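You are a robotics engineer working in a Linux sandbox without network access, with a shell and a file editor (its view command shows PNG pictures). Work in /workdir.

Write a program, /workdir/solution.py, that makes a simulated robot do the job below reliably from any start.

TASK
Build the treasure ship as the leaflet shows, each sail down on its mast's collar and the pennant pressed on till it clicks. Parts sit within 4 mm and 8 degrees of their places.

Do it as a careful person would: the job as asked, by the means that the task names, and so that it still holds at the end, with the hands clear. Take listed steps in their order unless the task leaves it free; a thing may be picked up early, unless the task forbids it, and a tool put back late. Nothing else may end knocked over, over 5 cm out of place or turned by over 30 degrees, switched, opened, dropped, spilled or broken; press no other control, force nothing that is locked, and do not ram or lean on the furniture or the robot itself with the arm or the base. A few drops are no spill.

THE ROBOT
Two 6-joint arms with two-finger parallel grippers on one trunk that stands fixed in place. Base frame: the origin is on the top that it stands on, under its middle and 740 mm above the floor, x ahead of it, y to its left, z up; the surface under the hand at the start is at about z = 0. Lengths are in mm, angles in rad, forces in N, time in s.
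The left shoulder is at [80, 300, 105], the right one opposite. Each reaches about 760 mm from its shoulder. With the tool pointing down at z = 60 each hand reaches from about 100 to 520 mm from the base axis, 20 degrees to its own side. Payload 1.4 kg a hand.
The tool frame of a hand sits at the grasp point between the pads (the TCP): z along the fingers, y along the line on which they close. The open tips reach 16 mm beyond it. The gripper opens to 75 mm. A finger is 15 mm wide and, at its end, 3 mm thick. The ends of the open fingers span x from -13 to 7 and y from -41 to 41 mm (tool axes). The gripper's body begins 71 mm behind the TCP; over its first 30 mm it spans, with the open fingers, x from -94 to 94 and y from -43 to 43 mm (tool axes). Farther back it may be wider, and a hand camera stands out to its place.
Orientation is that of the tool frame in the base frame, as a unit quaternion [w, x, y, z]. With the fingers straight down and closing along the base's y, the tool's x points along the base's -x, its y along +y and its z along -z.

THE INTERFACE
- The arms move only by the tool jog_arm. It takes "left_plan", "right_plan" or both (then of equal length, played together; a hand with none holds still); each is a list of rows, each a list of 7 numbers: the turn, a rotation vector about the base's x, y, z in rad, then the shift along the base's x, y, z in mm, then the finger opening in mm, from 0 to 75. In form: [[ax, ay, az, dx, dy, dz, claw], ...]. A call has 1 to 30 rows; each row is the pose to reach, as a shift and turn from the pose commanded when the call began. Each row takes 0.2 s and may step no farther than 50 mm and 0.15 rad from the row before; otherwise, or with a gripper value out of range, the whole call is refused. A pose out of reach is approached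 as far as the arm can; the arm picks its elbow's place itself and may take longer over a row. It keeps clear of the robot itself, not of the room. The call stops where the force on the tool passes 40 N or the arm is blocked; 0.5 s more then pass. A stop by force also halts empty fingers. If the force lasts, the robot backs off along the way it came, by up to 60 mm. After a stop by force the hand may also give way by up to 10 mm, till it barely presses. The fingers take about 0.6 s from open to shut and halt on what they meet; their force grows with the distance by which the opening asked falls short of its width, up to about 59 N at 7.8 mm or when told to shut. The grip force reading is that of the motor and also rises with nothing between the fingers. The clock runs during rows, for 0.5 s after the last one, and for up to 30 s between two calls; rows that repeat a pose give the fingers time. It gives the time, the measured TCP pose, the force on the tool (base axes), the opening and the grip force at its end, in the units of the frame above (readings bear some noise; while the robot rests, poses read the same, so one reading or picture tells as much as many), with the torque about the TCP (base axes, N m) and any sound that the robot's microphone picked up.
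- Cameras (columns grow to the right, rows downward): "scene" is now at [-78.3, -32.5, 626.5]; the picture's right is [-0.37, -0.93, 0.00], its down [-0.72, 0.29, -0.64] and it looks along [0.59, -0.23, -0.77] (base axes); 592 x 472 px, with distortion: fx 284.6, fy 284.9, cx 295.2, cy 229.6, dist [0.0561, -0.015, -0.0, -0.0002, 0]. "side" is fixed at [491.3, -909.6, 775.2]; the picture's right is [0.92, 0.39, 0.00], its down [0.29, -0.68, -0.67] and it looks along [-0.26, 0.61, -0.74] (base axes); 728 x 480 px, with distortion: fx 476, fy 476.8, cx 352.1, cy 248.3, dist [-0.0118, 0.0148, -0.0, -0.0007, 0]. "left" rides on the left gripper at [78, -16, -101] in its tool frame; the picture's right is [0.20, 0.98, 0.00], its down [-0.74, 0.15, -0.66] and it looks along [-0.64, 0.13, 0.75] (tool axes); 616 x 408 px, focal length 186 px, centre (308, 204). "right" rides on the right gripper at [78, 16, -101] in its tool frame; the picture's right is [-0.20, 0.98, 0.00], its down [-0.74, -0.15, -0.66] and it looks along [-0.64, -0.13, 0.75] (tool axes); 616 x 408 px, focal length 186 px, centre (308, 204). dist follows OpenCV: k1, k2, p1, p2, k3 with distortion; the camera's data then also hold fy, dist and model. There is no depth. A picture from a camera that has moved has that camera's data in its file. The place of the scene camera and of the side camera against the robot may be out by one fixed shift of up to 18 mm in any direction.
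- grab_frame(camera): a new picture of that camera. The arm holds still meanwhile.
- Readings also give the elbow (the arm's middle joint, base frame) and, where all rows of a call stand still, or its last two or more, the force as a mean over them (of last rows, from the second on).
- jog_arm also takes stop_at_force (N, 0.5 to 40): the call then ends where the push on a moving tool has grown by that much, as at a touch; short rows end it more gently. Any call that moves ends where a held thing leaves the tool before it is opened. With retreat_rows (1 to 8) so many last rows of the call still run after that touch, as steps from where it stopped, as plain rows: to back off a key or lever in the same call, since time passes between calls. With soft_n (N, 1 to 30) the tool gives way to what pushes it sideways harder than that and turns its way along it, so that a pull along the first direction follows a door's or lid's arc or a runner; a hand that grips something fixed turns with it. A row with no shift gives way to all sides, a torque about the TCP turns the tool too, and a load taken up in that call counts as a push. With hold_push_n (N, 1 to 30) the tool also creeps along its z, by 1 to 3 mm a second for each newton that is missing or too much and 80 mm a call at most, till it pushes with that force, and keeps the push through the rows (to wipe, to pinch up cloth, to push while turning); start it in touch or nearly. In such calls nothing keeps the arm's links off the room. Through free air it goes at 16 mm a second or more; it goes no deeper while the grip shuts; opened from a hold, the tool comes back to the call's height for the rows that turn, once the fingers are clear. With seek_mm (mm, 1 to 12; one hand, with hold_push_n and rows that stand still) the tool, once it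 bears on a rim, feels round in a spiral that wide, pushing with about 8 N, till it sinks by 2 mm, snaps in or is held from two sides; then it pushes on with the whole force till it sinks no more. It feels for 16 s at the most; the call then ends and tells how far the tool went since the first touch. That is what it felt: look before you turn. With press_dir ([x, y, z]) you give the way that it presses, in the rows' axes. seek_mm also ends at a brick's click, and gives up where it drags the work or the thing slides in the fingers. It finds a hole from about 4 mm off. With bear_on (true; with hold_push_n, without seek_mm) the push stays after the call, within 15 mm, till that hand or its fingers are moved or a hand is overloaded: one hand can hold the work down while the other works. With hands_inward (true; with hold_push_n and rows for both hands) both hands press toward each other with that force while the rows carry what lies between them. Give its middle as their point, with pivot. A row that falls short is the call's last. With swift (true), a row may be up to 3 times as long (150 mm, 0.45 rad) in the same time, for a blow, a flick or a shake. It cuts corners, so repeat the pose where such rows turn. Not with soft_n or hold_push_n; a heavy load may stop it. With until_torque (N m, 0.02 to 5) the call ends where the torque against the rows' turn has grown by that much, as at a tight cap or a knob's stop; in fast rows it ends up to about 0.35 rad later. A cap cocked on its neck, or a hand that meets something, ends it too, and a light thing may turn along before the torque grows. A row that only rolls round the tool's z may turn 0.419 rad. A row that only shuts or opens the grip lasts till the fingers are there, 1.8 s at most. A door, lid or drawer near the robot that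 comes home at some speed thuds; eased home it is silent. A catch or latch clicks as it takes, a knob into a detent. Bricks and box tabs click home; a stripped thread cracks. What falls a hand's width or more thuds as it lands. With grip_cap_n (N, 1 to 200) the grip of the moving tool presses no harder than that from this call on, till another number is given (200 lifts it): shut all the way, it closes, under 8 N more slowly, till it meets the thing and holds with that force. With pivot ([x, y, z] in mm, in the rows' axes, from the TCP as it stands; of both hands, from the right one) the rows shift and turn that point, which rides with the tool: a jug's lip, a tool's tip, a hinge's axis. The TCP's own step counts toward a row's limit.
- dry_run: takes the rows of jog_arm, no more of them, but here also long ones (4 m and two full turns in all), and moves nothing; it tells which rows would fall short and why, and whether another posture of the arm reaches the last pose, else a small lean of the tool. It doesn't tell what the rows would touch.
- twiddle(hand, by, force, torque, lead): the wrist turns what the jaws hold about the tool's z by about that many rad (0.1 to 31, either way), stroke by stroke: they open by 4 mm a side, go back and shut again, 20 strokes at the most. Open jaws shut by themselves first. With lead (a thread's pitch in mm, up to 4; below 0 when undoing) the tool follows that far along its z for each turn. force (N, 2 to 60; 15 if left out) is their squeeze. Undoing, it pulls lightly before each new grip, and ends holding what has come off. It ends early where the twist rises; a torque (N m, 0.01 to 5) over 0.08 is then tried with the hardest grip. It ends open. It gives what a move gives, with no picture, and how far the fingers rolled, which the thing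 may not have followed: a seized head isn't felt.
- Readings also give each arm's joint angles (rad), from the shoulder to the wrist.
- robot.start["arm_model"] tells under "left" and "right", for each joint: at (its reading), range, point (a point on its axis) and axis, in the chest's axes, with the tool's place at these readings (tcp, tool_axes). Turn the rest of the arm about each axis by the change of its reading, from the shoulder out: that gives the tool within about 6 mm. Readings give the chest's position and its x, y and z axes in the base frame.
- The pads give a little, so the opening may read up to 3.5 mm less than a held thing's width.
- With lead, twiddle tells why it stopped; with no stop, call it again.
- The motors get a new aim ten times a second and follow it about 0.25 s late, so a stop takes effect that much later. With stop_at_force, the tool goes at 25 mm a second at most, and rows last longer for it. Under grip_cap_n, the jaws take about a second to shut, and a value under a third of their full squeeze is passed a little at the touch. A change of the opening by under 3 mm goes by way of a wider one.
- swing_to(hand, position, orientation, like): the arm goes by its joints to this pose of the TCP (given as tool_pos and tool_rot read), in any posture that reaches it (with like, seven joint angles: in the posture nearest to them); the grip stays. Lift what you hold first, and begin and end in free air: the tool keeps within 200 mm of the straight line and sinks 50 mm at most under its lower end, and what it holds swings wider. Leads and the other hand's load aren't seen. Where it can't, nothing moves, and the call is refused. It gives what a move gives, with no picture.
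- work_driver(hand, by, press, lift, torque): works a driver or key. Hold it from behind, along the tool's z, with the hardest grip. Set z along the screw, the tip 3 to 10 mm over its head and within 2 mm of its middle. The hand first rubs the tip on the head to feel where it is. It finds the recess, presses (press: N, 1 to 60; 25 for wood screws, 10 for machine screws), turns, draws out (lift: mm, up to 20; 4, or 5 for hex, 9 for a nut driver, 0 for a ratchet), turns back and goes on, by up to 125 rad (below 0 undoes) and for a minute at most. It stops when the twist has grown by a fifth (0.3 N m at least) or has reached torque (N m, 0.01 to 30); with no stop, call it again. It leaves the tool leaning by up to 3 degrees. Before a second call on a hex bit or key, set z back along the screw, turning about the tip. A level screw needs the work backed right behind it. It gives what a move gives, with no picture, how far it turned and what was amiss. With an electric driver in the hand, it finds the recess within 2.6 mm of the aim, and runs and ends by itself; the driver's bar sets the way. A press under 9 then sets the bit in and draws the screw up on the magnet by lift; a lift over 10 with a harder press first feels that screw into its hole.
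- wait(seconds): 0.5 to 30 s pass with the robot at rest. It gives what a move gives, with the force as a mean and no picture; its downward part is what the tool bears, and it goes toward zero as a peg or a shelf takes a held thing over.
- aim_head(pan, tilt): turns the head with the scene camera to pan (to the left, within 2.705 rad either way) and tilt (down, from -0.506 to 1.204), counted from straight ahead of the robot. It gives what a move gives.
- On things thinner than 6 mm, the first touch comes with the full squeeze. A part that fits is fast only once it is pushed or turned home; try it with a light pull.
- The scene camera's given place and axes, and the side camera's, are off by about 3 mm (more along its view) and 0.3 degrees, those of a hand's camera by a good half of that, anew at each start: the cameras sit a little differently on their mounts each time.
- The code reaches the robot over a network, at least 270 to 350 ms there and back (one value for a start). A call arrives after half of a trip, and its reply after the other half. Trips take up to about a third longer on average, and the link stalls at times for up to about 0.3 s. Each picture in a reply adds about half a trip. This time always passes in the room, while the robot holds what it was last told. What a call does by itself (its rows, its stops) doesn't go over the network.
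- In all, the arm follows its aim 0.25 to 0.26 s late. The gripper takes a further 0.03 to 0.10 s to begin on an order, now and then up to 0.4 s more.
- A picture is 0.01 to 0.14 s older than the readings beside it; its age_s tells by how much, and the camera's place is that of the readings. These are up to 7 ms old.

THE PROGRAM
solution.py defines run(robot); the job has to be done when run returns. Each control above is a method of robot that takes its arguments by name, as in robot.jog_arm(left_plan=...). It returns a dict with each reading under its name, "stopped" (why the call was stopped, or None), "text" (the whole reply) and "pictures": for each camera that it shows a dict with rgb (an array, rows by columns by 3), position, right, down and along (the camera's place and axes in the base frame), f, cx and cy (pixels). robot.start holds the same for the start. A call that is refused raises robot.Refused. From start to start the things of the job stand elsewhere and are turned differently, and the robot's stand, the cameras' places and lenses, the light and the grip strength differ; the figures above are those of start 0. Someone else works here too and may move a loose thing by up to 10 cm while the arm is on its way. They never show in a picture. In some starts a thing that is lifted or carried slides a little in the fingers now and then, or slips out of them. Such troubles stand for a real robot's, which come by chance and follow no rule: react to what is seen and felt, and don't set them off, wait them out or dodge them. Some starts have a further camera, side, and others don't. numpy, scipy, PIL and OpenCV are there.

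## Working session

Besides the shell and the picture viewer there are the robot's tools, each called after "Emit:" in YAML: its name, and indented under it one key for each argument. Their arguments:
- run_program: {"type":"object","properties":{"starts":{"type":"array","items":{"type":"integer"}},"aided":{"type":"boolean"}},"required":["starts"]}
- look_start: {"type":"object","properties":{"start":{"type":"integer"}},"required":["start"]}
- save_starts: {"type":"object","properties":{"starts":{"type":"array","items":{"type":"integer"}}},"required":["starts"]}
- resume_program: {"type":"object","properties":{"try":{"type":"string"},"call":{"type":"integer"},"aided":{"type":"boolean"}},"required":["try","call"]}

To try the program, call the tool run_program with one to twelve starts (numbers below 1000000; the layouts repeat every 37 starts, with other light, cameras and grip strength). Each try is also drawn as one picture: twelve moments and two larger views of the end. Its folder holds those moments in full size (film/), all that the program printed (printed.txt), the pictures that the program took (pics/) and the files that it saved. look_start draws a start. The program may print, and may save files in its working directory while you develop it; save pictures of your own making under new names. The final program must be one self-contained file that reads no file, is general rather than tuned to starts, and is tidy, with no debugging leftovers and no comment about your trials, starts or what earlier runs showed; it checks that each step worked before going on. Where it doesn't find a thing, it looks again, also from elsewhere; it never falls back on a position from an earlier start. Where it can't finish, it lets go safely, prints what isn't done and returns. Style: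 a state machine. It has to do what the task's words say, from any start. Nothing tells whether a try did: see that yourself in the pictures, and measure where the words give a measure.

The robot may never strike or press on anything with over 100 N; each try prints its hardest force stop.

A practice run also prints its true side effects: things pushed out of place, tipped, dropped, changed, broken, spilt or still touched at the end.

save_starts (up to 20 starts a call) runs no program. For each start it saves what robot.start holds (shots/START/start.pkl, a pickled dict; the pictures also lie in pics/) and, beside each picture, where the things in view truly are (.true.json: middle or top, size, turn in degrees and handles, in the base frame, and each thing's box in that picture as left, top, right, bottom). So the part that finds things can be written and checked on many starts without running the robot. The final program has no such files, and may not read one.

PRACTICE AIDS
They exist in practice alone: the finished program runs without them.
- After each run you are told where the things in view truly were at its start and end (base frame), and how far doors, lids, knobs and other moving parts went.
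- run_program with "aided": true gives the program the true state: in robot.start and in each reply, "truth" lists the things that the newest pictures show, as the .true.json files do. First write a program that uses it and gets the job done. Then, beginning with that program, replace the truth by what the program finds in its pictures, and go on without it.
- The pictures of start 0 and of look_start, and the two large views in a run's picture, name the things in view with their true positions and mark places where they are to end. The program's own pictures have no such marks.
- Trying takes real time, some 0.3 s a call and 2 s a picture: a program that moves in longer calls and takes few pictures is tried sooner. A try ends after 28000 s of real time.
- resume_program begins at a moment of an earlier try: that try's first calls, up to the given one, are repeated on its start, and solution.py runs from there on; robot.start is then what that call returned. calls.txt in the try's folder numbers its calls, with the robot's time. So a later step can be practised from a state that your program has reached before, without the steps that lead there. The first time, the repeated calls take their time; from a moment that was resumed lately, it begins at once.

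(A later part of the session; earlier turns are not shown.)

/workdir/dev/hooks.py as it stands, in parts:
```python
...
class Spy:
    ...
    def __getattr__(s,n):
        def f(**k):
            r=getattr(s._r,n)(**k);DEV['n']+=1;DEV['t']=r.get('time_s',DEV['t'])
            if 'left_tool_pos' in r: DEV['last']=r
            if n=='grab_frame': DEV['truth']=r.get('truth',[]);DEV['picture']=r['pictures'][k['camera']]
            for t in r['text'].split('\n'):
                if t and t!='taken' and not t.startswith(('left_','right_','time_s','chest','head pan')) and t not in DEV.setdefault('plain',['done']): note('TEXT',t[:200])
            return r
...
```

```bash
cd /workdir; cut -c1-210 runs/013_start5/log.txt
```

```text
1/0 fingers left 0.99 [-0.2  0.1 -1.4]
2/5 TEXT left joints allow a turn about the tool's z of: [2.443, -2.443]
3/5 fingers left 0.93 [-0.2 -0.  -1.5]
4/5 fingers right 0.99 [0.1 0.7 4.3]
5/11 TEXT right joints allow a turn about the tool's z of: [2.443, -2.443]
6/11 fingers right 0.9 [0.2 0.7 4.2]
6/11 ===== port barrel right 4.21 grasp [-4.   0.  31.3] [ 0.3  0.  -1. ] 20
7/20 TEXT right joints allow a turn about the tool's z of: [1.745, -2.269]
8/22 TEXT right joints allow a turn about the tool's z of: [1.222, -0.175]
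9/25 TEXT right joints allow a turn about the tool's z of: [1.222, -0.175]
10/25 look r | barrel 0.19 err[0. 0. 0.] y0 t0/0 z0
11/28 TEXT right joints allow a turn about the tool's z of: [1.396, -0.175]
12/28 look r | barrel 0.25 err[0. 0. 0.] y0 t0/0 z0
13/31 TEXT right joints allow a turn about the tool's z of: [1.745, -0.524]
14/31 look r | barrel 0.00 err[0. 2. 0.] y0 t0/0 z0
14/31 grasp err [-0.8 -4.2 -4.7 -1.4  0.3 -0. ]
15/34 TEXT right joints allow a turn about the tool's z of: [1.745, -0.524]
16/34 look r | barrel 0.00 err[0. 7. 0.] y0 t0/0 z0
16/34 grasp err [-0.6 -1.3 -0.3 -0.4  0.1  0.1]
17/37 TEXT right joints allow a turn about the tool's z of: [1.745, -0.524]
17/37 width 0.1 0.0
18/37 look r | barrel 0.00 err[-0.4  6.5  0. ] y0 t0/0 z0
19/40 TEXT right joints allow a turn about the tool's z of: [1.222, -0.349]
20/40 look r | barrel 0.11 err[-1.   1.5 28.8] y0 t1/0 z0
20/40 in hand [-0.5  0.6  0.3 -0.1 -0.1  0.1] 0.1
21/45 TEXT right joints allow a turn about the tool's z of: [1.92, -2.094]
22/48 TEXT right joints allow a turn about the tool's z of: [1.92, -2.094]
23/48 look r | hull 0.35 err[0. 0. 0.] y0 t0/0 z0 | barrel 0.29 err[ 134.7 -156.9   50.7] y0 t1/0 z0
24/51 TEXT right joints allow a turn about the tool's z of: [1.92, -2.094]
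25/51 look r | hull 0.78 err[1.6 0.4 0. ] y1 t0/0 z0 | barrel 0.25 err[ 141.8 -158.5   43.9] y0 t1/0 z0
25/51 hover [-3.3 -6.  -0.1 -0.6 -0.1 -1.4]
26/54 TEXT right joints allow a turn about the tool's z of: [2.094, -2.094]
27/54 look r | hull 0.76 err[1.5 0.6 0. ] y2 t0/0 z0 | barrel 0.26 err[ 140.6 -154.3   45.4] y0 t0/0 z0
27/54 hover [-1.5 -2.1  1.4 -0.1 -0.1 -1. ]
28/57 TEXT right joints allow a turn about the tool's z of: [2.094, -2.094]
29/57 look r | hull 0.77 err[1.6 0.5 0. ] y2 t0/0 z0 | barrel 0.25 err[ 139.9 -152.2   43. ] y0 t0/0 z0
29/57 hover [-0.4 -0.  -1.   0.2  0.2 -0. ]
30/61 TEXT right joints allow a turn about the tool's z of: [2.094, -2.094]
30/61 felt [-0.9  0.3 -0.4 -0.1  0.1 -0.1]
31/61 look r | hull 0.77 err[1.5 0.6 0. ] y2 t0/0 z0 | barrel 0.28 err[ 139.  -153.    33.6] y0 t0/0 z0
31/61 entered [-1.6  0.  -0.4 -0.   0.2 -0.1]
32/64 TEXT right joints allow a turn about the tool's z of: [2.094, -2.094]
32/64 felt -5 [ 0.7  0.3 -3.3 -0.1 -0.1 -0.2] [0.3, -0.2, 0.2]
33/64 look r | hull 0.76 err[1.6 0.6 0. ] y2 t0/0 z0 | barrel 0.29 err[ 140.2 -152.1   26.1] y0 t0/0 z0
33/64 down [-0.1 -0.3 -4.  -0.1  0.  -0.2]
34/67 TEXT right joints allow a turn about the tool's z of: [2.094, -2.094]
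35/69 TEXT right joints allow a turn about the tool's z of: [2.094, -2.094]
36/71 TEXT right joints allow a turn about the tool's z of: [2.094, -2.094]
37/71 look r | hull 0.76 err[1.6 0.6 0. ] y2 t0/0 z0 | barrel 0.25 err[ 140.6 -151.5   25.9] y0 t0/0 z0
37/71 released [ 0.8 -0.3 -4.1  0.   0.1 -0.2] [53.9 20.8 25.9]
37/71 ===== chest left 5.28 grasp [-1.5  0.  29. ] [ 0.  0. -1.] 40
38/79 TEXT right joints allow a turn about the tool's z of: [2.443, -2.793]
39/84 TEXT left joints allow a turn about the tool's z of: [3.142, -1.047]
40/87 TEXT left joints allow a turn about the tool's z of: [3.142, -1.047]
41/87 look l | chest 0.91 err[-0.9 -0.3 -0.5] y0 t0/0 z0
42/90 TEXT left joints allow a turn about the tool's z of: [3.142, -1.047]
43/90 look l | chest 0.90 err[-1.1 -0.4 -0.5] y0 t0/0 z0
44/93 TEXT left joints allow a turn about the tool's z of: [3.142, -1.047]
45/93 look l | chest 0.89 err[-1.2 -0.5 -0.5] y0 t0/0 z0
45/93 grasp err [-0.5  0.   0.7  0.2 -0.2 -0.1]
46/96 TEXT left joints allow a turn about the tool's z of: [3.142, -1.047]
46/96 width 39.6 30.6
47/96 look l | chest 0.86 err[-1.3 -0.6 -0.6] y0 t0/0 z0
48/99 TEXT left joints allow a turn about the tool's z of: [3.142, -1.047]
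49/99 look l | chest 0.80 err[-0.5 -0.4  0.1] y0 t1/1 z29
49/99 in hand [ 0.3 -0.1 -0.7  0.1 -0.3  0.4] 39.6
50/105 TEXT left joints allow a turn about the tool's z of: [1.396, -2.793]
51/107 TEXT left joints allow a turn about the tool's z of: [1.396, -2.793]
52/107 look l | hull 0.82 err[ 0.8  1.2 -0. ] y1 t0/0 z0 | chest 0.87 err[-0.1  0.6  0.2] y1 t0/0 z54
53/110 TEXT left joints allow a turn about the tool's z of: [1.396, -2.793]
54/110 look l | hull 0.81 err[ 0.9  1.2 -0. ] y1 t0/0 z0 | chest 0.85 err[0.  0.5 1.2] y1 t0/0 z43
54/110 hover [-0.6 -0.8 -0.3 -0.3  0.3  0.1]
55/114 TEXT left joints allow a turn about the tool's z of: [1.396, -2.793]
56/114 look l | hull 0.84 err[ 0.9  1.4 -0. ] y1 t0/0 z0 | chest 0.85 err[0.  1.1 1. ] y1 t0/0 z43
56/114 hover [-0.  -0.9 -0.5 -0.2  0.  -0.1]
57/116 TEXT left joints allow a turn about the tool's z of: [1.396, -2.793]
58/116 look l | hull 0.81 err[ 0.8  1.3 -0. ] y1 t0/0 z0 | chest 0.85 err[0.2 0.7 1.1] y1 t0/0 z43
58/116 hover [-0.8 -0.5 -0.4  0.   0.2 -0. ]
59/120 TEXT left joints allow a turn about the tool's z of: [1.396, -2.793]
59/120 felt [ 0.3  0.5  1.2  0.2 -0.2  0.1]
60/120 look l | hull 0.85 err[ 0.7  1.3 -0. ] y1 t0/0 z0 | chest 0.79 err[-0.1  1.1  0.8] y1 t0/1 z34
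60/120 entered [-0.1  0.2  1.3  0.2  0.   0.1]
61/124 TEXT left joints allow a turn about the tool's z of: [1.396, -2.793]
61/124 felt -5 [ 0.5  0.6  1.1  0.3 -0.2  0. ] [1.8, -2.1, 3.9]
62/124 look l | hull 0.85 err[ 0.7  1.2 -0. ] y1 t0/0 z0 | chest 0.78 err[-0.3  1.3  0.6] y1 t0/1 z30
62/124 down [-0.3  0.1  1.2  0.3  0.1  0. ]
63/127 TEXT left joints allow a turn about the tool's z of: [1.396, -2.793]
64/128 TEXT left joints allow a turn about the tool's z of: [1.396, -2.793]
65/130 TEXT left joints allow a turn about the tool's z of: [1.396, -2.793]
66/130 look l | hull 0.85 err[ 0.7  1.3 -0. ] y1 t0/0 z0 | chest 0.79 err[0.6 1.2 1.3] y2 t1/0 z30
66/130 released [-0.   0.2  1.8  0.9 -0.5  0.6] [-13.8   0.2  31.8]
66/130 ===== cabin left 4.07 grasp [-4.   0.  25.3] [ 0.3  0.  -1. ] 52
67/138 TEXT left joints allow a turn about the tool's z of: [2.793, -1.571]
68/141 TEXT left joints allow a turn about the tool's z of: [2.793, -1.571]
69/141 look l | cabin 0.88 err[-1.6  1.1 -0. ] y0 t0/0 z8
70/144 TEXT left joints allow a turn about the tool's z of: [2.793, -1.571]
71/144 look l | cabin 0.89 err[-1.8  1.1  0. ] y1 t0/0 z8
72/148 TEXT left joints allow a turn about the tool's z of: [2.793, -1.571]
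73/148 look l | cabin 0.87 err[-1.8  1.   0. ] y1 t0/0 z8
73/148 grasp err [-0.9 -0.7 -0.  -0.1  0.1  0.2]
74/151 TEXT left joints allow a turn about the tool's z of: [2.793, -1.571]
74/151 width 51.6 29.7
75/151 look l | cabin 0.88 err[-2.3  1.  -0. ] y1 t0/0 z8
76/154 TEXT left joints allow a turn about the tool's z of: [2.793, -1.571]
77/154 look l | cabin 0.88 err[-2.1  1.6  0.4] y1 t1/1 z37
77/154 in hand [ 1.   0.  -0.3 -0.   0.2 -0. ] 51.6
78/161 TEXT left joints allow a turn about the tool's z of: [1.222, -3.142]
79/164 TEXT left joints allow a turn about the tool's z of: [1.222, -3.142]
80/164 look l | hull 0.75 err[ 0.6  0.3 -0. ] y1 t0/0 z0 | cabin 0.77 err[-0.6 -1.2  0.6] y1 t0/0 z60
81/167 TEXT left joints allow a turn about the tool's z of: [1.222, -3.142]
82/167 look l | hull 0.72 err[ 0.6  0.3 -0. ] y1 t0/0 z0 | cabin 0.76 err[-1.3 -1.3  0.3] y1 t0/1 z52
82/167 hover [ 0.2  0.   0.3  0.1 -0.1 -0.2]
83/170 TEXT left joints allow a turn about the tool's z of: [1.222, -3.142]
83/170 felt [ 0.3  0.1 -0.1 -0.   0.  -0.2]
84/170 look l | hull 0.71 err[ 0.6  0.3 -0. ] y1 t0/0 z0 | cabin 0.74 err[-0.5 -0.4 -0.1] y1 t0/1 z41
84/170 entered [ 0.2 -0.3 -0.1 -0.1 -0.  -0.3]
85/174 TEXT left joints allow a turn about the tool's z of: [1.222, -3.142]
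85/174 felt -5 [ 0.3 -0.1  0.5  0.2 -0.4  0.2] [-1.4, 1.3, 1.7]
86/174 look l | hull 0.73 err[ 0.5  0.3 -0. ] y1 t0/0 z0 | cabin 0.74 err[-0.6 -0.5  0.5] y0 t1/1 z40
86/174 down [ 0.5 -0.2  0.6  0.2 -0.6  0.2]
87/177 TEXT left joints allow a turn about the tool's z of: [1.222, -3.142]
88/178 TEXT left joints allow a turn about the tool's z of: [1.222, -3.142]
89/181 TEXT left joints allow a turn about the tool's z of: [1.222, -3.142]
90/181 look l | hull 0.77 err[ 0.7  0.4 -0. ] y1 t0/0 z0 | cabin 0.74 err[-0.  -0.2  0.3] y1 t1/0 z40
90/181 released [ 0.4  0.   0.3 -0.2 -0.7  0.9] [-68.4   0.   40.3]
90/181 ===== roof left 4.33 grasp [ 0.   4.  20.3] [ 0.  -0.3 -1. ] 48
91/185 TEXT left joints allow a turn about the tool's z of: [0.873, -3.491]
92/188 TEXT left joints allow a turn about the tool's z of: [0.873, -3.491]
93/188 look l | roof 0.71 err[-1.3  0.5  0. ] y0 t0/0 z8
94/191 TEXT left joints allow a turn about the tool's z of: [0.873, -3.491]
95/191 look l | roof 0.67 err[-1.4  0.5 -0. ] y0 t0/0 z8
96/194 TEXT left joints allow a turn about the tool's z of: [0.873, -3.316]
97/194 look l | roof 0.62 err[-1.6  0.5  0. ] y0 t0/0 z8
97/194 grasp err [ 0.  -0.6  0.1  0.1 -0.1  0.1]
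98/197 TEXT left joints allow a turn about the tool's z of: [0.873, -3.316]
98/197 width 47.1 27.3
99/197 look l | roof 0.63 err[-1.5  0.6 -0. ] y-0 t0/0 z8
100/200 TEXT left joints allow a turn about the tool's z of: [0.873, -3.316]
101/200 look l | roof 0.65 err[-1.5  0.7 -0.4] y-0 t1/1 z37
101/200 in hand [-0.5 -0.1 -0.1  0.1 -0.   0.3] 47.1
102/204 TEXT left joints allow a turn about the tool's z of: [3.142, -1.222]
103/207 TEXT left joints allow a turn about the tool's z of: [3.142, -1.222]
104/207 look l | hull 0.79 err[ 1.2 -0.1 -0. ] y0 t0/0 z0 | cabin 0.76 err[ 1.2 -0.7  0.3] y0 t0/0 z40 | roof 0.64 err[-1.  -1.4  1.4] y1 t1/0 z81
105/210 TEXT left joints allow a turn about the tool's z of: [3.142, -1.222]
106/210 look l | hull 0.79 err[ 1.3 -0.1 -0. ] y0 t0/0 z0 | cabin 0.75 err[ 1.3 -0.6  0.4] y1 t1/0 z40 | roof 0.66 err[-1.3 -1.7  0.6] y1 t1/0 z71
106/210 hover [-0.3  0.3 -0.8  0.2  0.1  0. ]
107/214 TEXT left joints allow a turn about the tool's z of: [3.142, -1.222]
107/214 felt [-0.5  1.1  0.6  0.2 -0.  -0. ]
108/214 look l | hull 0.78 err[ 1.2 -0.1 -0. ] y0 t0/0 z0 | cabin 0.75 err[ 0.4 -0.6  0.7] y1 t1/0 z40 | roof 0.64 err[-1.1 -1.8  0.7] y0 t1/0 z62
108/214 entered [-0.2  1.2  0.1  0.3  0.2 -0.1]
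109/217 TEXT left joints allow a turn about the tool's z of: [3.142, -1.222]
109/217 felt -5 [-0.2  0.9  1.5 -0.1  0.4 -0.5] [0.7, -1.4, 6.0]
110/217 look l | hull 0.79 err[ 1.3 -0.1 -0. ] y0 t0/0 z0 | cabin 0.75 err[ 0.5 -0.7  0.9] y0 t1/0 z40 | roof 0.64 err[-1.  -0.9  0.9] y-0 t1/1 z61
110/217 down [-0.4  1.1  1.   0.1  0.6 -0.5]
111/221 TEXT left joints allow a turn about the tool's z of: [3.142, -1.222]
112/222 TEXT left joints allow a turn about the tool's z of: [3.142, -1.222]
113/224 TEXT left joints allow a turn about the tool's z of: [3.142, -1.222]
114/224 look l | hull 0.80 err[ 1.3 -0.1 -0. ] y0 t0/0 z0 | cabin 0.74 err[ 0.6 -0.6  1. ] y0 t1/0 z40 | roof 0.72 err[-0.9 -1.1  1.2] y1 t0/0 z61
114/224 released [-0.3  1.2  1.2  0.5 -0.1 -0.4] [-68.2  -1.   62.2]
114/224 ===== rudder left 5.16 grasp [-4.5  0.  56. ] [ 0.  0. -1.] 6.0
115/230 TEXT left joints allow a turn about the tool's z of: [3.316, -1.047]
116/233 TEXT left joints allow a turn about the tool's z of: [3.316, -1.047]
117/233 look l | rudder 0.74 err[-0.7  0.1 -1. ] y1 t0/1 z7
118/236 TEXT left joints allow a turn about the tool's z of: [3.316, -0.873]
119/236 look l | rudder 0.73 err[-0.5 -0.1 -1. ] y1 t0/1 z7
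120/240 TEXT left joints allow a turn about the tool's z of: [3.316, -0.873]
121/240 look l | rudder 0.74 err[-0.7 -0.2 -1. ] y1 t0/1 z7
121/240 grasp err [ 0.4 -0.3 -0.7  0.1  0.1 -0. ]
122/243 TEXT left joints allow a turn about the tool's z of: [3.316, -0.873]
122/243 width 5.5 31.1
123/243 look l | rudder 0.70 err[-0.8  0.2 -1.1] y0 t1/1 z7
124/246 TEXT left joints allow a turn about the tool's z of: [3.316, -0.873]
125/246 look l | rudder 0.67 err[-1.  0.  0.] y0 t2/1 z36
125/246 in hand [-0.3  0.2  1.  -0.6 -0.7  0.6] 5.5
126/250 TEXT left joints allow a turn about the tool's z of: [4.363, 0.0]
127/252 TEXT left joints allow a turn about the tool's z of: [4.363, 0.0]
128/252 look l | hull 0.92 err[ 1.2 -0.2 -0. ] y0 t0/0 z0 | rudder 0.63 err[ 0.7 -1.4  1.3] y0 t0/1 z53
129/255 TEXT left joints allow a turn about the tool's z of: [4.363, 0.0]
130/255 look l | hull 0.91 err[ 1.2 -0.2 -0. ] y0 t0/0 z0 | rudder 0.58 err[ 0.7 -0.8  1.5] y0 t0/1 z42
130/255 hover [-0.5 -2.4 -0.5 -0.1  0.3 -0.2]
131/258 TEXT left joints allow a turn about the tool's z of: [4.363, 0.0]
132/258 look l | hull 0.90 err[ 1.2 -0.1 -0. ] y0 t0/0 z0 | rudder 0.56 err[ 0.7 -1.1  1.4] y0 t0/1 z42
132/258 hover [ 0.2 -0.5 -0.5 -0.2 -0.  -0.1]
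133/262 TEXT left joints allow a turn about the tool's z of: [4.363, 0.0]
133/262 felt [ 0.3  0.4  0.6  0.3 -0.  -0.2]
134/262 look l | hull 0.92 err[ 1.2  0.  -0. ] y0 t0/0 z0 | rudder 0.59 err[ 0.3 -0.9  1.5] y0 t0/1 z33
134/262 entered [ 0.1  0.4  0.6  0.2  0.  -0. ]
135/265 TEXT left joints allow a turn about the tool's z of: [4.189, 0.0]
136/265 look l | hull 0.92 err[ 1.2 -0.  -0. ] y0 t0/0 z0 | rudder 0.53 err[ 0.7 -0.8  1.2] y0 t0/1 z27
136/265 hover [-0.1  0.6  0.2  0.1  0.2 -0.3]
137/268 TEXT left joints allow a turn about the tool's z of: [4.363, 0.0]
138/268 look l | hull 0.92 err[ 1.3  0.  -0. ] y0 t0/0 z0 | rudder 0.54 err[ 0.3 -0.8  1.4] y0 t0/1 z27
138/268 hover [-0.1  0.3  0.5  0.1  0.1  0.1]
139/272 TEXT left joints allow a turn about the tool's z of: [4.363, 0.0]
139/272 felt [ 0.6  0.2  0.4  0.  -0.  -0. ]
140/272 look l | hull 0.92 err[ 1.2  0.1 -0. ] y0 t0/0 z0 | rudder 0.57 err[ 0.2 -1.3  1.4] y0 t0/1 z16
140/272 entered [ 0.5  0.2  0.5  0.1  0.  -0. ]
141/275 TEXT left joints allow a turn about the tool's z of: [4.189, 0.0]
141/275 felt -5 [ 1.6  0.1  1.6  0.4 -0.4 -0.2] [-2.5, 1.0, 4.1]
142/275 look l | hull 0.92 err[ 1.1  0.1 -0. ] y0 t0/0 z0 | rudder 0.66 err[ 0.2 -1.7  1.4] y0 t1/2 z5
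142/275 down [ 1.2  0.4  1.7  0.5 -0.5 -0.1]
143/278 TEXT left joints allow a turn about the tool's z of: [4.189, 0.0]
144/280 TEXT left joints allow a turn about the tool's z of: [4.189, 0.0]
145/282 TEXT left joints allow a turn about the tool's z of: [4.189, 0.0]
146/282 look l | hull 0.91 err[ 1.2  0.2 -0. ] y0 t0/0 z0 | rudder 0.78 err[-1.4 -1.9  3.6] y2 t4/1 z6
146/282 released [ 1.5 -3.   3.9 -3.4 -0.7  1.2] [-126.4   -3.     9.9]
146/282 ===== tall mast right 4.81 grasp [ -4.3   0.  163.6] [ 0.5  0.  -0.9] 10
147/288 TEXT left joints allow a turn about the tool's z of: [2.269, -2.443]
148/293 TEXT right joints allow a turn about the tool's z of: [2.269, -2.094]
149/296 TEXT right joints allow a turn about the tool's z of: [2.269, -2.094]
150/296 look r | tall mast 0.89 err[ 1.3  1.8 -0. ] y0 t0/0 z8
151/299 TEXT right joints allow a turn about the tool's z of: [2.269, -2.094]
152/299 look r | tall mast 0.89 err[ 1.7  1.9 -0. ] y0 t0/0 z8
< truncated lines 214-257 >
...58 look r | short mast 0.87 err[ 1.4  1.5 -0. ] y0 t0/0 z8
183/362 TEXT right joints allow a turn about the tool's z of: [2.443, -1.92]
184/362 look r | short mast 0.85 err[1.1 1.5 0. ] y0 t0/0 z8
184/362 grasp err [ 0.3  0.9  1.1  0.1 -0.6  0.2]
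185/365 TEXT right joints allow a turn about the tool's z of: [2.443, -1.92]
186/365 look r | short mast 0.84 err[0.9 1.3 0. ] y0 t1/0 z8
186/365 grasp err [-0.1  0.4  0.8  0.1 -0.7  0.2]
187/368 TEXT right joints allow a turn about the tool's z of: [2.443, -1.92]
187/368 width 6.9 50.0
188/368 look r | short mast 0.79 err[0.5 1.5 0.3] y0 t2/0 z8
189/371 TEXT right joints allow a turn about the tool's z of: [2.443, -1.92]
190/371 look r | short mast 0.81 err[0.1 0.8 0.6] y0 t0/0 z39
190/371 in hand [-0.4  0.3 -0.9 -0.  -0.5 -0.1] 6.9
191/376 TEXT right joints allow a turn about the tool's z of: [2.443, -1.92]
192/378 TEXT right joints allow a turn about the tool's z of: [2.443, -1.92]
193/378 look r | hull 0.80 err[ 1.4 -0.9 -0. ] y0 t0/0 z0 | short mast 0.76 err[ 0.  -3.  -0.4] y0 t0/1 z55
194/382 TEXT right joints allow a turn about the tool's z of: [2.443, -1.92]
195/382 look r | hull 0.77 err[ 1.3 -0.8 -0. ] y0 t0/0 z0 | short mast 0.70 err[ 0.2 -3.5  0.7] y0 t0/1 z44
195/382 hover [-0.5 -0.6  0.6  0.1  0.1 -0.1]
196/385 TEXT right joints allow a turn about the tool's z of: [2.443, -1.92]
197/385 look r | hull 0.77 err[ 1.2 -0.8 -0. ] y0 t0/0 z0 | short mast 0.72 err[ 0.2 -3.1 -0.3] y0 t0/1 z44
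197/385 hover [-0.9 -1.1 -0.4 -0.  -0.   0. ]
198/388 TEXT right joints allow a turn about the tool's z of: [2.443, -1.92]
199/388 look r | hull 0.77 err[ 1.2 -0.7 -0. ] y0 t0/0 z0 | short mast 0.71 err[-0.3 -3.2  0. ] y0 t0/1 z44
199/388 hover [-1.2 -0.7 -0.1  0.1 -0.1 -0.3]
200/392 TEXT right joints allow a turn about the tool's z of: [2.443, -1.92]
200/392 felt [ 3.8 -0.9  5.9 -0.4 -0.9  0.2]
201/392 look r | hull 0.76 err[ 1.2 -0.7 -0. ] y0 t0/0 z0 | short mast 0.70 err[-0.6 -3.5  0.3] y0 t1/0 z40
201/392 entered [ 3.2 -1.3  6.3 -0.2 -1.  -0. ]
202/396 TEXT right joints allow a turn about the tool's z of: [2.443, -1.92]
202/396 felt -6 [17.7 -4.4 19.5 -1.3 -4.7  0.3] [-2.7, -3.3, 6.4]
203/396 look r | hull 0.78 err[ 1.2 -1.8 -0. ] y0 t0/0 z0 | short mast 0.71 err[-0.  -2.3 -0.1] y0 t5/2 z40
203/396 down [17.8 -3.9 20.1 -1.2 -4.7  0.2]
204/400 TEXT right joints allow a turn about the tool's z of: [2.269, -1.92]
205/401 TEXT right joints allow a turn about the tool's z of: [2.269, -1.92]
206/403 TEXT right joints allow a turn about the tool's z of: [2.443, -1.745]
207/403 look r | hull 0.78 err[ 1.2 -1.7 -0. ] y0 t0/0 z0 | short mast 0.83 err[ 0.7 -1.  -0.4] y0 t3/0 z40
207/403 released [18.2 -5.4 19.6 -0.2 -2.8  0.6] [81.2 13.8 39.6]
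207/403 ===== fore sail left 5.73 grasp [-37.4   9.   50.1] [ 0.7  0.  -0.7] 3.0
208/410 TEXT right joints allow a turn about the tool's z of: [2.269, -2.793]
209/417 TEXT left joints allow a turn about the tool's z of: [1.396, -0.175]
210/419 TEXT left joints allow a turn about the tool's z of: [1.396, -0.175]
211/419 look l | small sail 0.80 err[ 0.2 -1.6  0. ] y1 t0/0 z0
212/422 TEXT left joints allow a turn about the tool's z of: [1.396, -0.175]
213/422 look l | small sail 0.77 err[ 0.1 -1.6 -0. ] y1 t0/0 z0
214/426 TEXT left joints allow a turn about the tool's z of: [1.222, -0.349]
215/426 look l | small sail 0.75 err[-0.1 -1.7 -0. ] y1 t0/0 z0
215/426 grasp err [-0.9  0.8 -0.7  0.3 -0.  -0.1]
216/429 TEXT left joints allow a turn about the tool's z of: [1.222, -0.349]
217/429 look l | small sail 0.76 err[-0.  -1.7  0. ] y1 t0/0 z0
217/429 grasp err [-0.  -0.2  0.7 -0.2  0.1  0.2]
218/432 TEXT left joints allow a turn about the tool's z of: [1.222, -0.349]
218/432 width 2.3 34.0
219/432 look l | small sail 0.79 err[-0.1 -2.3  0.1] y1 t0/0 z0
220/435 TEXT left joints allow a turn about the tool's z of: [1.396, -0.349]
221/435 look l | small sail 0.82 err[-0.3 -2.5  0.6] y0 t1/1 z30
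221/435 in hand [-0.6 -0.1 -0.3  0.1 -0.1  0. ] 2.3
222/439 TEXT left joints allow a turn about the tool's z of: [2.967, -1.222]
223/442 TEXT left joints allow a turn about the tool's z of: [2.967, -1.222]
224/442 look l | hull 0.58 err[ 0.9 -1.2 -0. ] y0 t0/0 z0 | short mast 0.90 err[ 0.3 -0.9  0.1] y0 t1/0 z40 | small sail 0.88 err[ 0.6 -1.4 -0.9] y1 t3/3 z197
225/445 TEXT left joints allow a turn about the tool's z of: [2.967, -1.222]
226/445 look l | hull 0.67 err[-5.3  2.3 -0. ] y0 t0/0 z0 | short mast 0.85 err[-1.6 -0.4  0.4] y0 t2/0 z40 | small sail 0.87 err[ 1.  -1.9  0.7] y-0 t1/1 z190
226/445 hover [-1.5 -0.8  0.4  0.6 -2.9 -0. ]
227/448 TEXT left joints allow a turn about the tool's z of: [2.967, -1.222]
228/448 look l | hull 0.71 err[ 0.6 -0.6 -0. ] y0 t0/0 z0 | short mast 0.86 err[ 3.1 -1.2  0.6] y0 t2/0 z40 | small sail 0.88 err[ 1.7 -0.7  0.1] y1 t2/2 z189
228/448 hover [-4.2 -0.9 -1.3 -0.   0.2  0.3]
229/451 TEXT left joints allow a turn about the tool's z of: [2.967, -1.222]
230/451 look l | hull 0.77 err[ 0.7 -0.6 -0. ] y0 t0/0 z0 | short mast 0.87 err[ 2.8 -1.1  0.6] y0 t2/0 z40 | small sail 0.88 err[ 1.1 -0.9  0.9] y0 t3/3 z189
230/451 hover [-0.4 -0.1 -0.3 -0.   0.7  0.2]
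231/455 TEXT left joints allow a turn about the tool's z of: [2.967, -1.222]
231/455 felt [ 3.6 -1.7  5.8 -0.9 -1.   0.4]
232/455 look l | hull 0.73 err[ 0.5 -0.8 -0. ] y0 t0/0 z0 | short mast 0.91 err[ 1.  -0.5  0.9] y0 t2/2 z40 | small sail 0.88 err[ 0.4 -1.2  0.7] y0 t1/1 z186
232/455 entered [ 4.4 -0.1  5.7 -1.2 -0.6  0.1]
233/459 TEXT left joints allow a turn about the tool's z of: [2.967, -1.222]
234/459 look l | hull 0.83 err[ 0.1 -1.3 -0. ] y0 t0/0 z0 | short mast 0.20 err[-62.   55.3  82.9] y0 t2/101 z9 | small sail 0.87 err[ 0.1 -0.4  0.2] y0 t2/1 z144
234/459 hover [-0.5  0.3 -0.2 -0.3 -0.  -0. ]
235/463 TEXT left joints allow a turn about the tool's z of: [2.967, -1.222]
235/463 felt [-0.6  0.6 -0.1  0.2  0.1  0. ]
236/463 look l | hull 0.86 err[ 0.6 -1.4 -0. ] y0 t0/0 z0 | short mast 0.22 err[-61.7  55.2  83. ] y0 t2/101 z9 | small sail 0.86 err[ 0.5 -1.1  1.1] y0 t2/2 z133
236/463 entered [-1.2  0.6 -0.4  0.1  0.2  0. ]
237/468 TEXT left joints allow a turn about the tool's z of: [2.967, -1.222]
237/468 felt -5 [-0.4  0.2 -5.8  0.1  0.  -0.2] [0.2, 0.5, 0.0]
238/468 look l | hull 0.82 err[ 0.5 -1.3 -0. ] y0 t0/0 z0 | short mast 0.26 err[-61.8  55.3  82.9] y0 t2/101 z9 | small sail 0.89 err[-0.1 -1.3  0.4] y0 t1/2 z100
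238/468 down [-0.6  0.1 -6.   0.2 -0.1 -0.2]
239/471 TEXT left joints allow a turn about the tool's z of: [2.967, -1.222]
240/472 TEXT left joints allow a turn about the tool's z of: [2.967, -1.222]
241/474 TEXT left joints allow a turn about the tool's z of: [2.967, -1.222]
242/474 look l | hull 0.72 err[ 0.3 -1.5 -0. ] y0 t0/0 z0 | short mast 0.22 err[-61.9  55.1  82.9] y0 t2/101 z9 | small sail 0.37 err[  1.7 -27.4  60.3] y-11 t2/31 z40
242/474 released [-0.8  0.2 -7.1  0.3  0.  -0.4] [84.8 12.7 99.8]
242/474 ===== large sail right 7.27 grasp [ 4.4  1.2 66.8] [-0.7  0.  -0.7] 20.45
243/483 TEXT left joints allow a turn about the tool's z of: [2.269, -2.269]
244/484 TEXT left joints allow a turn about the tool's z of: [2.269, -2.443]
245/491 TEXT right joints allow a turn about the tool's z of: [4.189, -0.175]
246/493 TEXT right joints allow a turn about the tool's z of: [4.014, -0.175]
247/493 look r | large sail 0.75 err[-0.3  0.2  0. ] y0 t0/0 z8
248/497 TEXT right joints allow a turn about the tool's z of: [4.014, -0.175]
249/497 look r | large sail 0.74 err[-0.1  0.2 -0. ] y0 t0/0 z8
250/500 TEXT right joints allow a turn about the tool's z of: [4.014, -0.349]
251/500 look r | large sail 0.76 err[ 0.3  0.4 -0. ] y0 t0/0 z8
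251/500 grasp err [ 1.1  1.6 -0.4 -0.   0.1 -0.1]
252/503 TEXT right joints allow a turn about the tool's z of: [4.014, -0.349]
253/503 look r | large sail 0.76 err[ 0.2  0.4 -0. ] y0 t0/0 z8
253/503 grasp err [-0.3 -0.1 -0.1 -0.2 -0.   0.2]
254/506 TEXT right joints allow a turn about the tool's z of: [4.014, -0.349]
254/506 width 19.8 27.2
255/506 look r | large sail 0.76 err[ 0.3 -0.1  0.1] y0 t0/0 z8
256/509 TEXT right joints allow a turn about the tool's z of: [4.014, -0.349]
257/509 look r | large sail 0.75 err[-0.5  0.2  0.1] y0 t1/1 z39
257/509 in hand [ 0.4  0.4 -0.3 -0.4  0.1 -0. ] 19.8
258/517 TEXT right joints allow a turn about the tool's z of: [2.443, -1.571]
259/519 TEXT right joints allow a turn about the tool's z of: [2.094, -2.094]
260/522 TEXT right joints allow a turn about the tool's z of: [2.094, -2.094]
261/522 look r | hull 0.79 err[ 0.5 -1.3 -0. ] y0 t0/0 z0 | tall mast 0.94 err[-0.9 -2.1 -0.2] y0 t1/2 z16 | large sail 0.79 err[-1.4 -2.9 -1.1] y-0 t0/1 z227
262/525 TEXT right joints allow a turn about the tool's z of: [2.094, -2.094]
263/525 look r | hull 0.76 err[ 0.5 -1.3 -0. ] y0 t0/0 z0 | tall mast 0.94 err[-0.8 -2.1 -0.1] y0 t1/2 z16 | large sail 0.79 err[-2.1 -3.2  0.1] y-0 t1/1 z218
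263/525 hover [ 1.3  0.6 -0.3 -0.  -0.1  0.3]
264/528 TEXT right joints allow a turn about the tool's z of: [2.094, -2.094]
265/528 look r | hull 0.78 err[ 0.4 -1.2 -0. ] y0 t0/0 z0 | tall mast 0.95 err[-0.9 -2.  -0.1] y0 t1/2 z16 | large sail 0.78 err[-2.3 -2.6  0.8] y0 t1/1 z217
265/528 hover [ 0.6  0.9 -0.5 -0.  -0.1 -0.2]
266/532 TEXT right joints allow a turn about the tool's z of: [2.094, -2.094]
267/532 look r | hull 0.79 err[ 0.3 -1.3 -0. ] y0 t0/0 z0 | tall mast 0.94 err[-0.8 -2.   0. ] y0 t1/2 z16 | large sail 0.78 err[-1.5 -2.2  0.1] y0 t1/1 z219
267/532 hover [ 0.5  0.5  0.5 -0.   0.1 -0.2]
268/535 TEXT right joints allow a turn about the tool's z of: [2.094, -2.094]
268/535 felt [-0.1  0.3 -0.7  0.  -0.3 -0.2]
269/535 look r | hull 0.76 err[ 0.4 -1.2 -0. ] y0 t0/0 z0 | tall mast 0.94 err[-0.8 -2.2  0.2] y0 t1/2 z16 | large sail 0.78 err[-1.4 -1.9  0.7] y0 t2/2 z207
269/535 entered [ 0.3  0.2 -0.7  0.  -0.5 -0.3]
270/540 TEXT right joints allow a turn about the tool's z of: [2.094, -2.094]
271/540 look r | hull 0.69 err[ 0.5 -1.2 -0. ] y0 t0/0 z0 | tall mast 0.72 err[-0.3 -1.6  0.1] y0 t1/2 z16 | large sail 0.71 err[-1.6 -1.8 -0.3] y0 t1/1 z156
271/540 hover [ 0.5  0.2 -0.8 -0.1 -0.1 -0.7]
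272/543 TEXT right joints allow a turn about the tool's z of: [2.094, -2.094]
272/543 felt [-0.5  0.5  0.8  0.2  0.   0.1]
273/543 look r | hull 0.71 err[ 0.5 -1.4 -0. ] y0 t0/0 z0 | tall mast 0.69 err[-0.3 -1.5 -0.2] y0 t1/2 z16 | large sail 0.70 err[-1.6 -1.2 -1.5] y0 t1/1 z148
273/543 entered [-0.3  0.6  0.2  0.2  0.2  0.1]
274/549 TEXT right joints allow a turn about the tool's z of: [2.094, -2.094]
274/549 felt -5 [-1.9  0.  -0.5  0.   0.5  0. ] [-1.2, -0.3, 0.5]
275/549 look r | hull 0.65 err[ 0.6 -1.7 -0. ] y0 t0/0 z0 | tall mast 0.53 err[-0.1 -1.  -0.3] y0 t2/2 z16 | large sail 0.66 err[-0.7 -1.1 -0.9] y-0 t1/1 z98
275/549 down [-1.   0.2 -0.2 -0.   0.6 -0.1]
276/552 TEXT right joints allow a turn about the tool's z of: [2.094, -2.094]
277/554 TEXT right joints allow a turn about the tool's z of: [2.094, -2.094]
278/556 TEXT right joints allow a turn about the tool's z of: [2.094, -2.094]
279/556 look r | hull 0.61 err[ 0.7 -1.7 -0. ] y0 t0/0 z0 | tall mast 0.59 err[ 0.3 -1.  -0.2] y0 t2/2 z16 | large sail 0.69 err[-1.  -0.6 -0.2] y-0 t2/2 z97
279/556 released [ 0.   0.6 -0.1  0.1 -0.2 -0.5] [18.3  1.7 99.6]
279/556 ===== pennant right 5.8 grasp [ 7.  -4.1 21. ] [-0.6  0.4 -0.7] 16
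280/564 TEXT right joints allow a turn about the tool's z of: [4.014, -0.175]
281/566 TEXT right joints allow a turn about the tool's z of: [4.014, -0.175]
282/566 look r | pennant 0.91 err[1.4 1.5 0. ] y-0 t0/0 z0
283/569 TEXT right joints allow a turn about the tool's z of: [3.84, -0.175]
284/569 look r | pennant 0.85 err[1.6 1.8 0. ] y-0 t0/0 z0
285/573 TEXT right joints allow a turn about the tool's z of: [3.84, -0.349]
286/573 look r | pennant 0.78 err[1.8 1.9 0. ] y0 t0/0 z0
286/573 grasp err [ 1.2  0.3  0.4  0.2 -0.1  0.6]
287/576 TEXT right joints allow a turn about the tool's z of: [3.84, -0.349]
287/576 width 15.2 29.3
288/576 look r | pennant 0.77 err[2.1 1.8 0.3] y-0 t1/0 z0
289/579 TEXT right joints allow a turn about the tool's z of: [3.84, -0.349]
290/579 look r | pennant 0.82 err[1.1 2.1 0.2] y-0 t1/1 z29
290/579 in hand [-0.9 -0.   0.1 -0.7 -0.6  0. ] 15.2
291/585 TEXT right joints allow a turn about the tool's z of: [2.269, -1.92]
292/587 TEXT right joints allow a turn about the tool's z of: [2.269, -1.92]
293/587 look r | hull 0.72 err[ 1. -2. -0.] y0 t0/0 z0 | tall mast 0.76 err[ 0.7 -1.4 -0.3] y0 t2/2 z16 | pennant 0.73 err[ 0.6  0.4 -1.3] y-0 t1/2 z230
294/591 TEXT right joints allow a turn about the tool's z of: [2.269, -1.92]
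295/591 look r | hull 0.74 err[ 1. -2. -0.] y0 t0/0 z0 | tall mast 0.73 err[ 0.4 -1.5 -0.2] y0 t2/2 z16 | pennant 0.78 err[-0.2  0.4 -1.1] y0 t1/2 z220
295/591 hover [1.2 0.8 0.4 0.3 0.1 0.3]
296/594 TEXT right joints allow a turn about the tool's z of: [2.269, -1.92]
297/594 look r | hull 0.75 err[ 1. -2. -0.] y0 t0/0 z0 | tall mast 0.74 err[ 0.5 -1.5 -0.2] y0 t2/2 z16 | pennant 0.80 err[ 0.2  0.2 -1.2] y0 t1/3 z220
297/594 hover [ 0.4  0.   0.3 -0.   0.2  0.1]
298/597 TEXT right joints allow a turn about the tool's z of: [2.269, -1.92]
298/597 felt [-0.6  0.9 -0.5 -0.  -0.1  0.1]
299/597 look r | hull 0.74 err[ 1.  -2.1 -0. ] y0 t0/0 z0 | tall mast 0.72 err[ 0.5 -0.8 -0.2] y0 t1/1 z16 | pennant 0.79 err[ 0.1  1.  -1.2] y1 t2/3 z209
299/597 entered [-1.1  1.  -0.6 -0.1 -0.4  0.1]
300/601 TEXT right joints allow a turn about the tool's z of: [2.094, -1.92]
300/601 TEXT heard: snap
300/601 felt -6 [-1.5  0.7  2.6  0.7  1.2  0.1] [-2.0, -0.7, 0.0]
301/601 look r | hull 0.74 err[ 1.  -2.2 -0. ] y0 t0/0 z0 | tall mast 0.73 err[ 0.3 -0.8 -0.4] y0 t1/1 z16 | pennant 0.79 err[ 0.7  2.  -1.9] y1 t0/1 z206
301/601 down [-1.8  1.3  2.5  0.5  1.3  0.3]
302/604 TEXT right joints allow a turn about the tool's z of: [2.094, -1.92]
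302/604 felt -14 [-4.5  2.1  2.2  1.5  2.4  0.1] [-0.6, 0.2, 3.2]
303/604 look r | hull 0.74 err[ 1.  -2.3 -0. ] y0 t0/0 z0 | tall mast 0.72 err[ 0.1 -1.3 -0.6] y0 t1/2 z16 | pennant 0.76 err[ 0.8  1.8 -2. ] y1 t1/1 z205
303/604 down [-3.   2.   2.5  1.1  2.3  0.1]
304/608 TEXT right joints allow a turn about the tool's z of: [2.094, -1.92]
304/608 felt -22 [-7.6  3.9  2.3  2.4  3.7  0.1] [-0.4, 0.8, 6.0]
305/608 look r | hull 0.75 err[ 0.9 -2.2 -0. ] y0 t0/0 z0 | tall mast 0.64 err[-0.9 -1.5 -0.6] y0 t2/3 z15 | pennant 0.69 err[-0.1  1.  -1.3] y1 t2/2 z204
305/608 down [-4.7  3.3  2.3  1.8  3.2  0.1]
306/612 TEXT right joints allow a turn about the tool's z of: [2.094, -1.92]
307/614 TEXT right joints allow a turn about the tool's z of: [2.094, -1.92]
308/616 TEXT right joints allow a turn about the tool's z of: [2.269, -1.92]
309/616 look r | hull 0.76 err[ 1.2 -2.2 -0. ] y0 t0/0 z0 | tall mast 0.64 err[ 0.1 -0.4 -0.7] y0 t2/2 z16 | pennant 0.85 err[ 2.1  3.4 -2.3] y-0 t1/2 z205
309/616 released [-3.2  3.3  2.7  1.7  0.7 -1.5] [ 12.3   6.6 203.8]
310/622 TEXT right joints allow a turn about the tool's z of: [2.269, -2.793]
```

```bash
cd /workdir; sed -i "s/and t not in DEV.setdefault('plain',\['done'\])/and t!='done' and 'allow a turn' not in t/" dev/hooks.py; grep -v "allow a turn" runs/013_start14/log.txt | sed -n '/= tall mast/,$p' | cut -c1-190 | grep -v "look r | [a-z]* [a-z]* 0.[789][0-9]* err[^|]*$" | head -90; echo; grep -v "allow a turn" runs/013_start20/log.txt | tail -5 | cut -c1-300
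```

```text
146/273 ===== tall mast right 4.74 grasp [ -4.3   0.  163.6] [ 0.5  0.  -0.9] 10
154/295 grasp err [-1.9  1.  -0.6 -0.1 -0.2 -0.1]
156/298 grasp err [ 0.2  0.8  0.3 -0.2  0.   0.2]
157/300 width 9.0 35.2
160/303 in hand [-1.3  0.2  0.1 -0.4 -0.8  0.3] 9.0
163/311 look r | hull 0.66 err[-0.3  1.5 -0. ] y-0 t0/0 z0 | tall mast 0.84 err[ 1.4  3.5 -3.8] y0 t1/1 z53
165/314 look r | hull 0.71 err[-0.4  1.6 -0. ] y-0 t0/0 z0 | tall mast 0.81 err[ 1.1  4.4 -3.5] y0 t0/1 z46
165/314 hover [-1.  -1.1 -1.5 -0.1  0.2  0.3]
167/318 look r | hull 0.72 err[-0.4  1.6 -0. ] y-0 t0/0 z0 | tall mast 0.81 err[ 2.   3.9 -4. ] y0 t0/2 z47
167/318 hover [-1.1  0.5 -1.   0.1  0.1 -0.1]
169/320 look r | hull 0.72 err[-0.4  1.6 -0. ] y-0 t0/0 z0 | tall mast 0.82 err[ 1.2  3.9 -4.6] y0 t0/2 z50
169/320 hover [-0.7  0.1  1.4  0.  -0.  -0.3]
170/324 felt [ 0.7 -0.1 -0.2  0.   0.  -0.2]
171/324 look r | hull 0.74 err[-0.4  1.5 -0. ] y-0 t0/0 z0 | tall mast 0.81 err[ 1.9  4.4 -3.7] y0 t0/2 z38
171/324 entered [ 0.3  0.1  0.3  0.1 -0.1 -0.2]
172/328 felt -6 [ 1.6 -0.1 -5.1 -0.  -0.4  0.1] [0.8, -0.4, -0.2]
173/328 look r | hull 0.74 err[-0.4  1.5 -0. ] y-0 t0/0 z0 | tall mast 0.81 err[ 2.2  4.5 -3.4] y0 t0/2 z19
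173/328 down [ 1.  -0.2 -4.4  0.1 -0.3  0.1]
174/332 felt -14 [ 4.5 -0.1 -7.6  0.1 -1.2  0.2] [-0.3, -0.1, 1.7]
175/332 look r | hull 0.73 err[-0.5  1.5 -0. ] y-0 t0/0 z0 | tall mast 0.82 err[ 2.6  4.8 -3.3] y0 t1/2 z16
175/332 down [ 2.2 -0.4 -7.3  0.  -0.7  0.1]
179/338 look r | hull 0.73 err[-0.4  1.4 -0. ] y-0 t0/0 z0 | tall mast 0.81 err[ 3.4  4.9 -3.9] y0 t3/0 z16
179/338 released [ 0.8 -0.2 -7.8  0.2  2.5 -0.1] [19.8  0.7 12.2]
179/338 ===== fore mast right 2.74 grasp [-4.4  0.  85.8] [ 0.7  0.  -0.7] 8
186/355 grasp err [-0.2  1.1  0.6 -0.1 -0.4  0.1]
187/358 width 6.1 36.1
190/360 in hand [ 0.  -0.1 -2.3 -0.3 -1.2  0.5] 6.1
193/369 look r | hull 0.71 err[-1.2  1.6 -0. ] y-1 t0/0 z0 | short mast 0.78 err[ 1.2  4.6 -1.3] y0 t0/0 z54
195/373 look r | hull 0.68 err[-1.3  1.7 -0. ] y-1 t0/0 z0 | short mast 0.74 err[ 1.   5.1 -1.9] y0 t0/0 z47
195/373 hover [-0.2 -0.7  1.1 -0.  -0.1 -0.3]
197/376 look r | hull 0.69 err[-1.3  1.7 -0. ] y-1 t0/0 z0 | short mast 0.74 err[ 1.6  4.9 -1.5] y0 t0/0 z46
197/376 hover [-0.2 -0.   0.5 -0.1  0.1 -0.1]
198/379 felt [ 1.  -0.4  4.  -0.1 -0.5 -0.1]
199/379 look r | hull 0.68 err[-1.2  1.6 -0. ] y-1 t0/0 z0 | short mast 0.75 err[ 1.6  4.6 -1.7] y0 t1/0 z40
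199/379 entered [ 0.6  0.   4.3 -0.  -0.7 -0.3]
200/383 felt -6 [ 5.2 -0.8 -2.4 -0.1 -1.1  0.4] [0.4, 0.3, 0.9]
201/383 look r | hull 0.69 err[-1.2  1.6 -0. ] y-1 t0/0 z0 | short mast 0.75 err[ 1.4  5.  -2.1] y0 t1/1 z19
201/383 down [ 5.3 -0.8 -2.1 -0.2 -1.5  0.4]
202/387 felt -14 [ 6.1 -0.2 -6.2 -0.2 -1.5  0.2] [-0.4, 0.0, 3.2]
203/387 look r | hull 0.68 err[-1.3  1.6 -0. ] y-1 t0/0 z0 | short mast 0.73 err[ 1.6  4.4 -1.8] y0 t2/1 z16
203/387 down [ 6.6 -0.8 -5.7 -0.2 -2.1  0.2]
207/394 look r | hull 0.67 err[-1.2  1.6 -0. ] y-1 t0/0 z0 | short mast 0.84 err[ 7.1 10.3 -2.3] y0 t4/0 z16
207/394 released [ 8.1 -1.2 -6.2  0.5  3.5  1.6] [89.4  6.6 13.8]
207/394 ===== fore sail right 5.5 grasp [-37.4   9.   50.1] [ 0.7  0.  -0.7] 3.0
212/405 look r | small sail 0.67 err[-1.1  1.4  0. ] y-1 t0/0 z0
214/408 look r | small sail 0.67 err[-1.3  1.4  0. ] y-1 t0/0 z0
214/408 grasp err [-0.4  0.1 -1.2 -0.3  0.1  0.1]
215/411 width 2.4 31.8
216/411 look r | small sail 0.58 err[-2.   1.  -0.1] y-3 t1/0 z0
218/414 in hand [-1.1 -0.5  5.9 -0.  -0.4 -0.1] 2.4
221/423 look r | hull 0.65 err[-0.9  0.9 -0. ] y-1 t0/0 z0 | short mast 0.87 err[ 3.7  1.4 -5.3] y0 t2/0 z16 | small sail 0.78 err[ 1.4  1.7 -2.3] y-0 t3/5 z172
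223/426 look r | hull 0.67 err[-0.9  0.8 -0. ] y-0 t0/0 z0 | short mast 0.85 err[ 4.4  1.7 -5.5] y0 t2/0 z16 | small sail 0.73 err[ 1.9  1.5 -2.3] y-1 t2/3 z162
223/426 hover [-2.1 -1.9  0.7  0.3 -0.5 -1.3]
225/429 look r | hull 0.74 err[-0.9  0.8 -0. ] y-1 t0/0 z0 | short mast 0.85 err[ 5.  2. -6.] y0 t3/0 z16 | small sail 0.79 err[ 2.7  1.6 -2.5] y-0 t2/4 z161
225/429 hover [-1.4 -0.4 -0.1  0.1 -0.3 -0.7]
227/432 look r | hull 0.74 err[-1.   0.8 -0. ] y-1 t0/0 z0 | short mast 0.85 err[ 4.9  2.2 -6. ] y0 t3/0 z16 | small sail 0.78 err[ 3.5  1.6 -2.1] y-1 t2/4 z161
227/432 hover [ 0.  -1.4  0.3 -0.  -0.3 -0.7]
228/436 felt [ 5.   2.3  9.2  0.8 -1.8  0.2]
229/436 look r | hull 0.70 err[-1.   0.9 -0. ] y-0 t0/0 z0 | short mast 0.87 err[ 4.5  1.3 -6. ] y0 t3/2 z16 | small sail 0.76 err[ 3.4  2.1 -2. ] y-0 t1/3 z161
229/436 entered [ 2.8 -1.  10.   1.3 -2.6 -0.9]
231/440 look r | hull 0.32 err[-4.1  0.9 -3. ] y-0 t0/6 z-1 | short mast 0.87 err[-0.1  3.  -6.2] y0 t9/10 z17 | small sail 0.75 err[ 2.2  3.7 -4.3] y-0 t6/5 z160
231/440 hover [  8.8  -1.9  46.1   1.4 -15.2  -1.4]
233/444 look r | hull 0.49 err[-8.1 -0.4 -6. ] y-1 t0/12 z-2 | short mast 0.73 err[-3.8  5.9 -8.9] y0 t14/16 z19 | small sail 0.75 err[ 0.2  5.9 -5.4] y-0 t1/1 z163
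233/444 hover [ 12.6  -2.6  49.2  -0.6 -14.7  -2.4]
235/447 look r | hull 0.45 err[-11.9  -0.6  -9. ] y-1 t0/18 z-3 | short mast 0.83 err[-4.1  7.1 -9.3] y0 t18/22 z21 | small sail 0.79 err[-2.1  6.8 -6.8] y0 t3/4 z159
235/447 hover [ 13.8  -1.7  47.   -0.9 -15.1  -2.2]
236/451 felt [ -5.6   2.4 -14.8   0.2   2.7   0.1]
237/451 look r | hull 0.71 err[-0.9  0.9 -0. ] y-1 t0/0 z0 | short mast 0.55 err[27.8 13.9 -5.7] y0 t18/1 z16 | small sail 0.56 err[ 0.4  0.7 -6. ] y-1 t20/20 z93
237/451 entered [ -5.2   1.2 -14.   -1.3   2.2  -0.1]
238/456 felt -5 [ 9.7 12.6  1.8  1.7 -2.2  1. ] [0.6, 1.6, 3.0]
239/456 look r | hull 0.73 err[-1.   0.9 -0. ] y-1 t0/0 z0 | short mast 0.37 err[28.7 14.9 -5.6] y0 t18/2 z16 | small sail 0.63 err[ 1.4  1.8 -5. ] y-0 t16/16 z79
239/456 down [10.5 12.4  3.9  1.9 -3.2  0.9]
243/463 look r | hull 0.74 err[-1.9  4.6 -0. ] y-2 t0/0 z0 | short mast 0.66 err[17.5  6.5 -2.8] y0 t14/0 z16 | small sail 0.18 err[81.3 72.2 97.8] y160 t18/108 z-21
243/463 released [ 15.2  22.  -11.1   2.7   3.7  -0.3] [68.1 26.4 66.8]
243/463 NO PLAN large sail
243/463 ===== pennant right 5.22 grasp [ 7.9 -2.1 21. ] [-0.7  0.2 -0.7] 16
246/474 look r | pennant 0.83 err[ 1.9 -2.6  0. ] y-1 t0/0 z0
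248/477 look r | pennant 0.80 err[ 1.6 -2.4  0. ] y-1 t0/0 z0
250/480 look r | pennant 0.79 err[ 1.4 -2.4  0. ] y-1 t0/0 z0
250/480 grasp err [ 1.2 -1.1  1.9 -0.7 -0.5 -0. ]
252/483 look r | pennant 0.80 err[ 1.4 -2.3  0.1] y-1 t0/0 z0
252/483 grasp err [ 1.1 -0.7  2.1 -0.3 -0.4  0.3]
253/486 width 15.1 30.0
254/486 look r | pennant 0.79 err[-0.2 -1.9  0.4] y-1 t1/0 z0
256/489 look r | pennant 0.85 err[ 0.7 -2.1  0.7] y-1 t1/1 z30
256/489 in hand [-2.2 -0.9 -0.9 -0.3 -0.8  0.1] 15.1
259/498 look r | hull 0.84 err[-2.1  4.7  0. ] y-1 t0/0 z0 | tall mast 0.77 err[-1.3  6.2 -2.4] y0 t2/0 z16 | pennant 0.56 err[ 0.8  8.1 -0.1] y-2 t2/3 z225
261/501 look r | hull 0.72 err[-2.   4.5  0. ] y-1 t0/0 z0 | tall mast 0.77 err[-1.5  6.4 -1.8] y0 t2/0 z16 | pennant 0.57 err[ 0.3  9.  -0.7] y-1 t3/2 z218
261/501 hover [ 0.8 -1.7  0.7 -0.2 -0.2  1.1]
263/504 look r | hull 0.74 err[-2.   4.4  0. ] y-1 t0/0 z0 | tall mast 0.79 err[-1.6  6.3 -1.5] y0 t3/0 z16 | pennant 0.60 err[-0.3  9.6 -0.6] y-1 t3/2 z218

124/231 look l | rudder 0.67 err[-0.7 -0.8 -0.9] y-1 t2/2 z38
124/231 in hand [-0.5  0.7  0.3 -1.  -1.1  0.3] 5.3
126/242 TEXT left hand out of reach, approached as far as the arm can: row 12 (row 12: the arm would meet the other arm; short by 8.0 mm and 0.017 rad)
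126/242 TEXT the left forearm leant on something, up to 9 N
126/242 SETBACK the left arm stopped: out of reach
```

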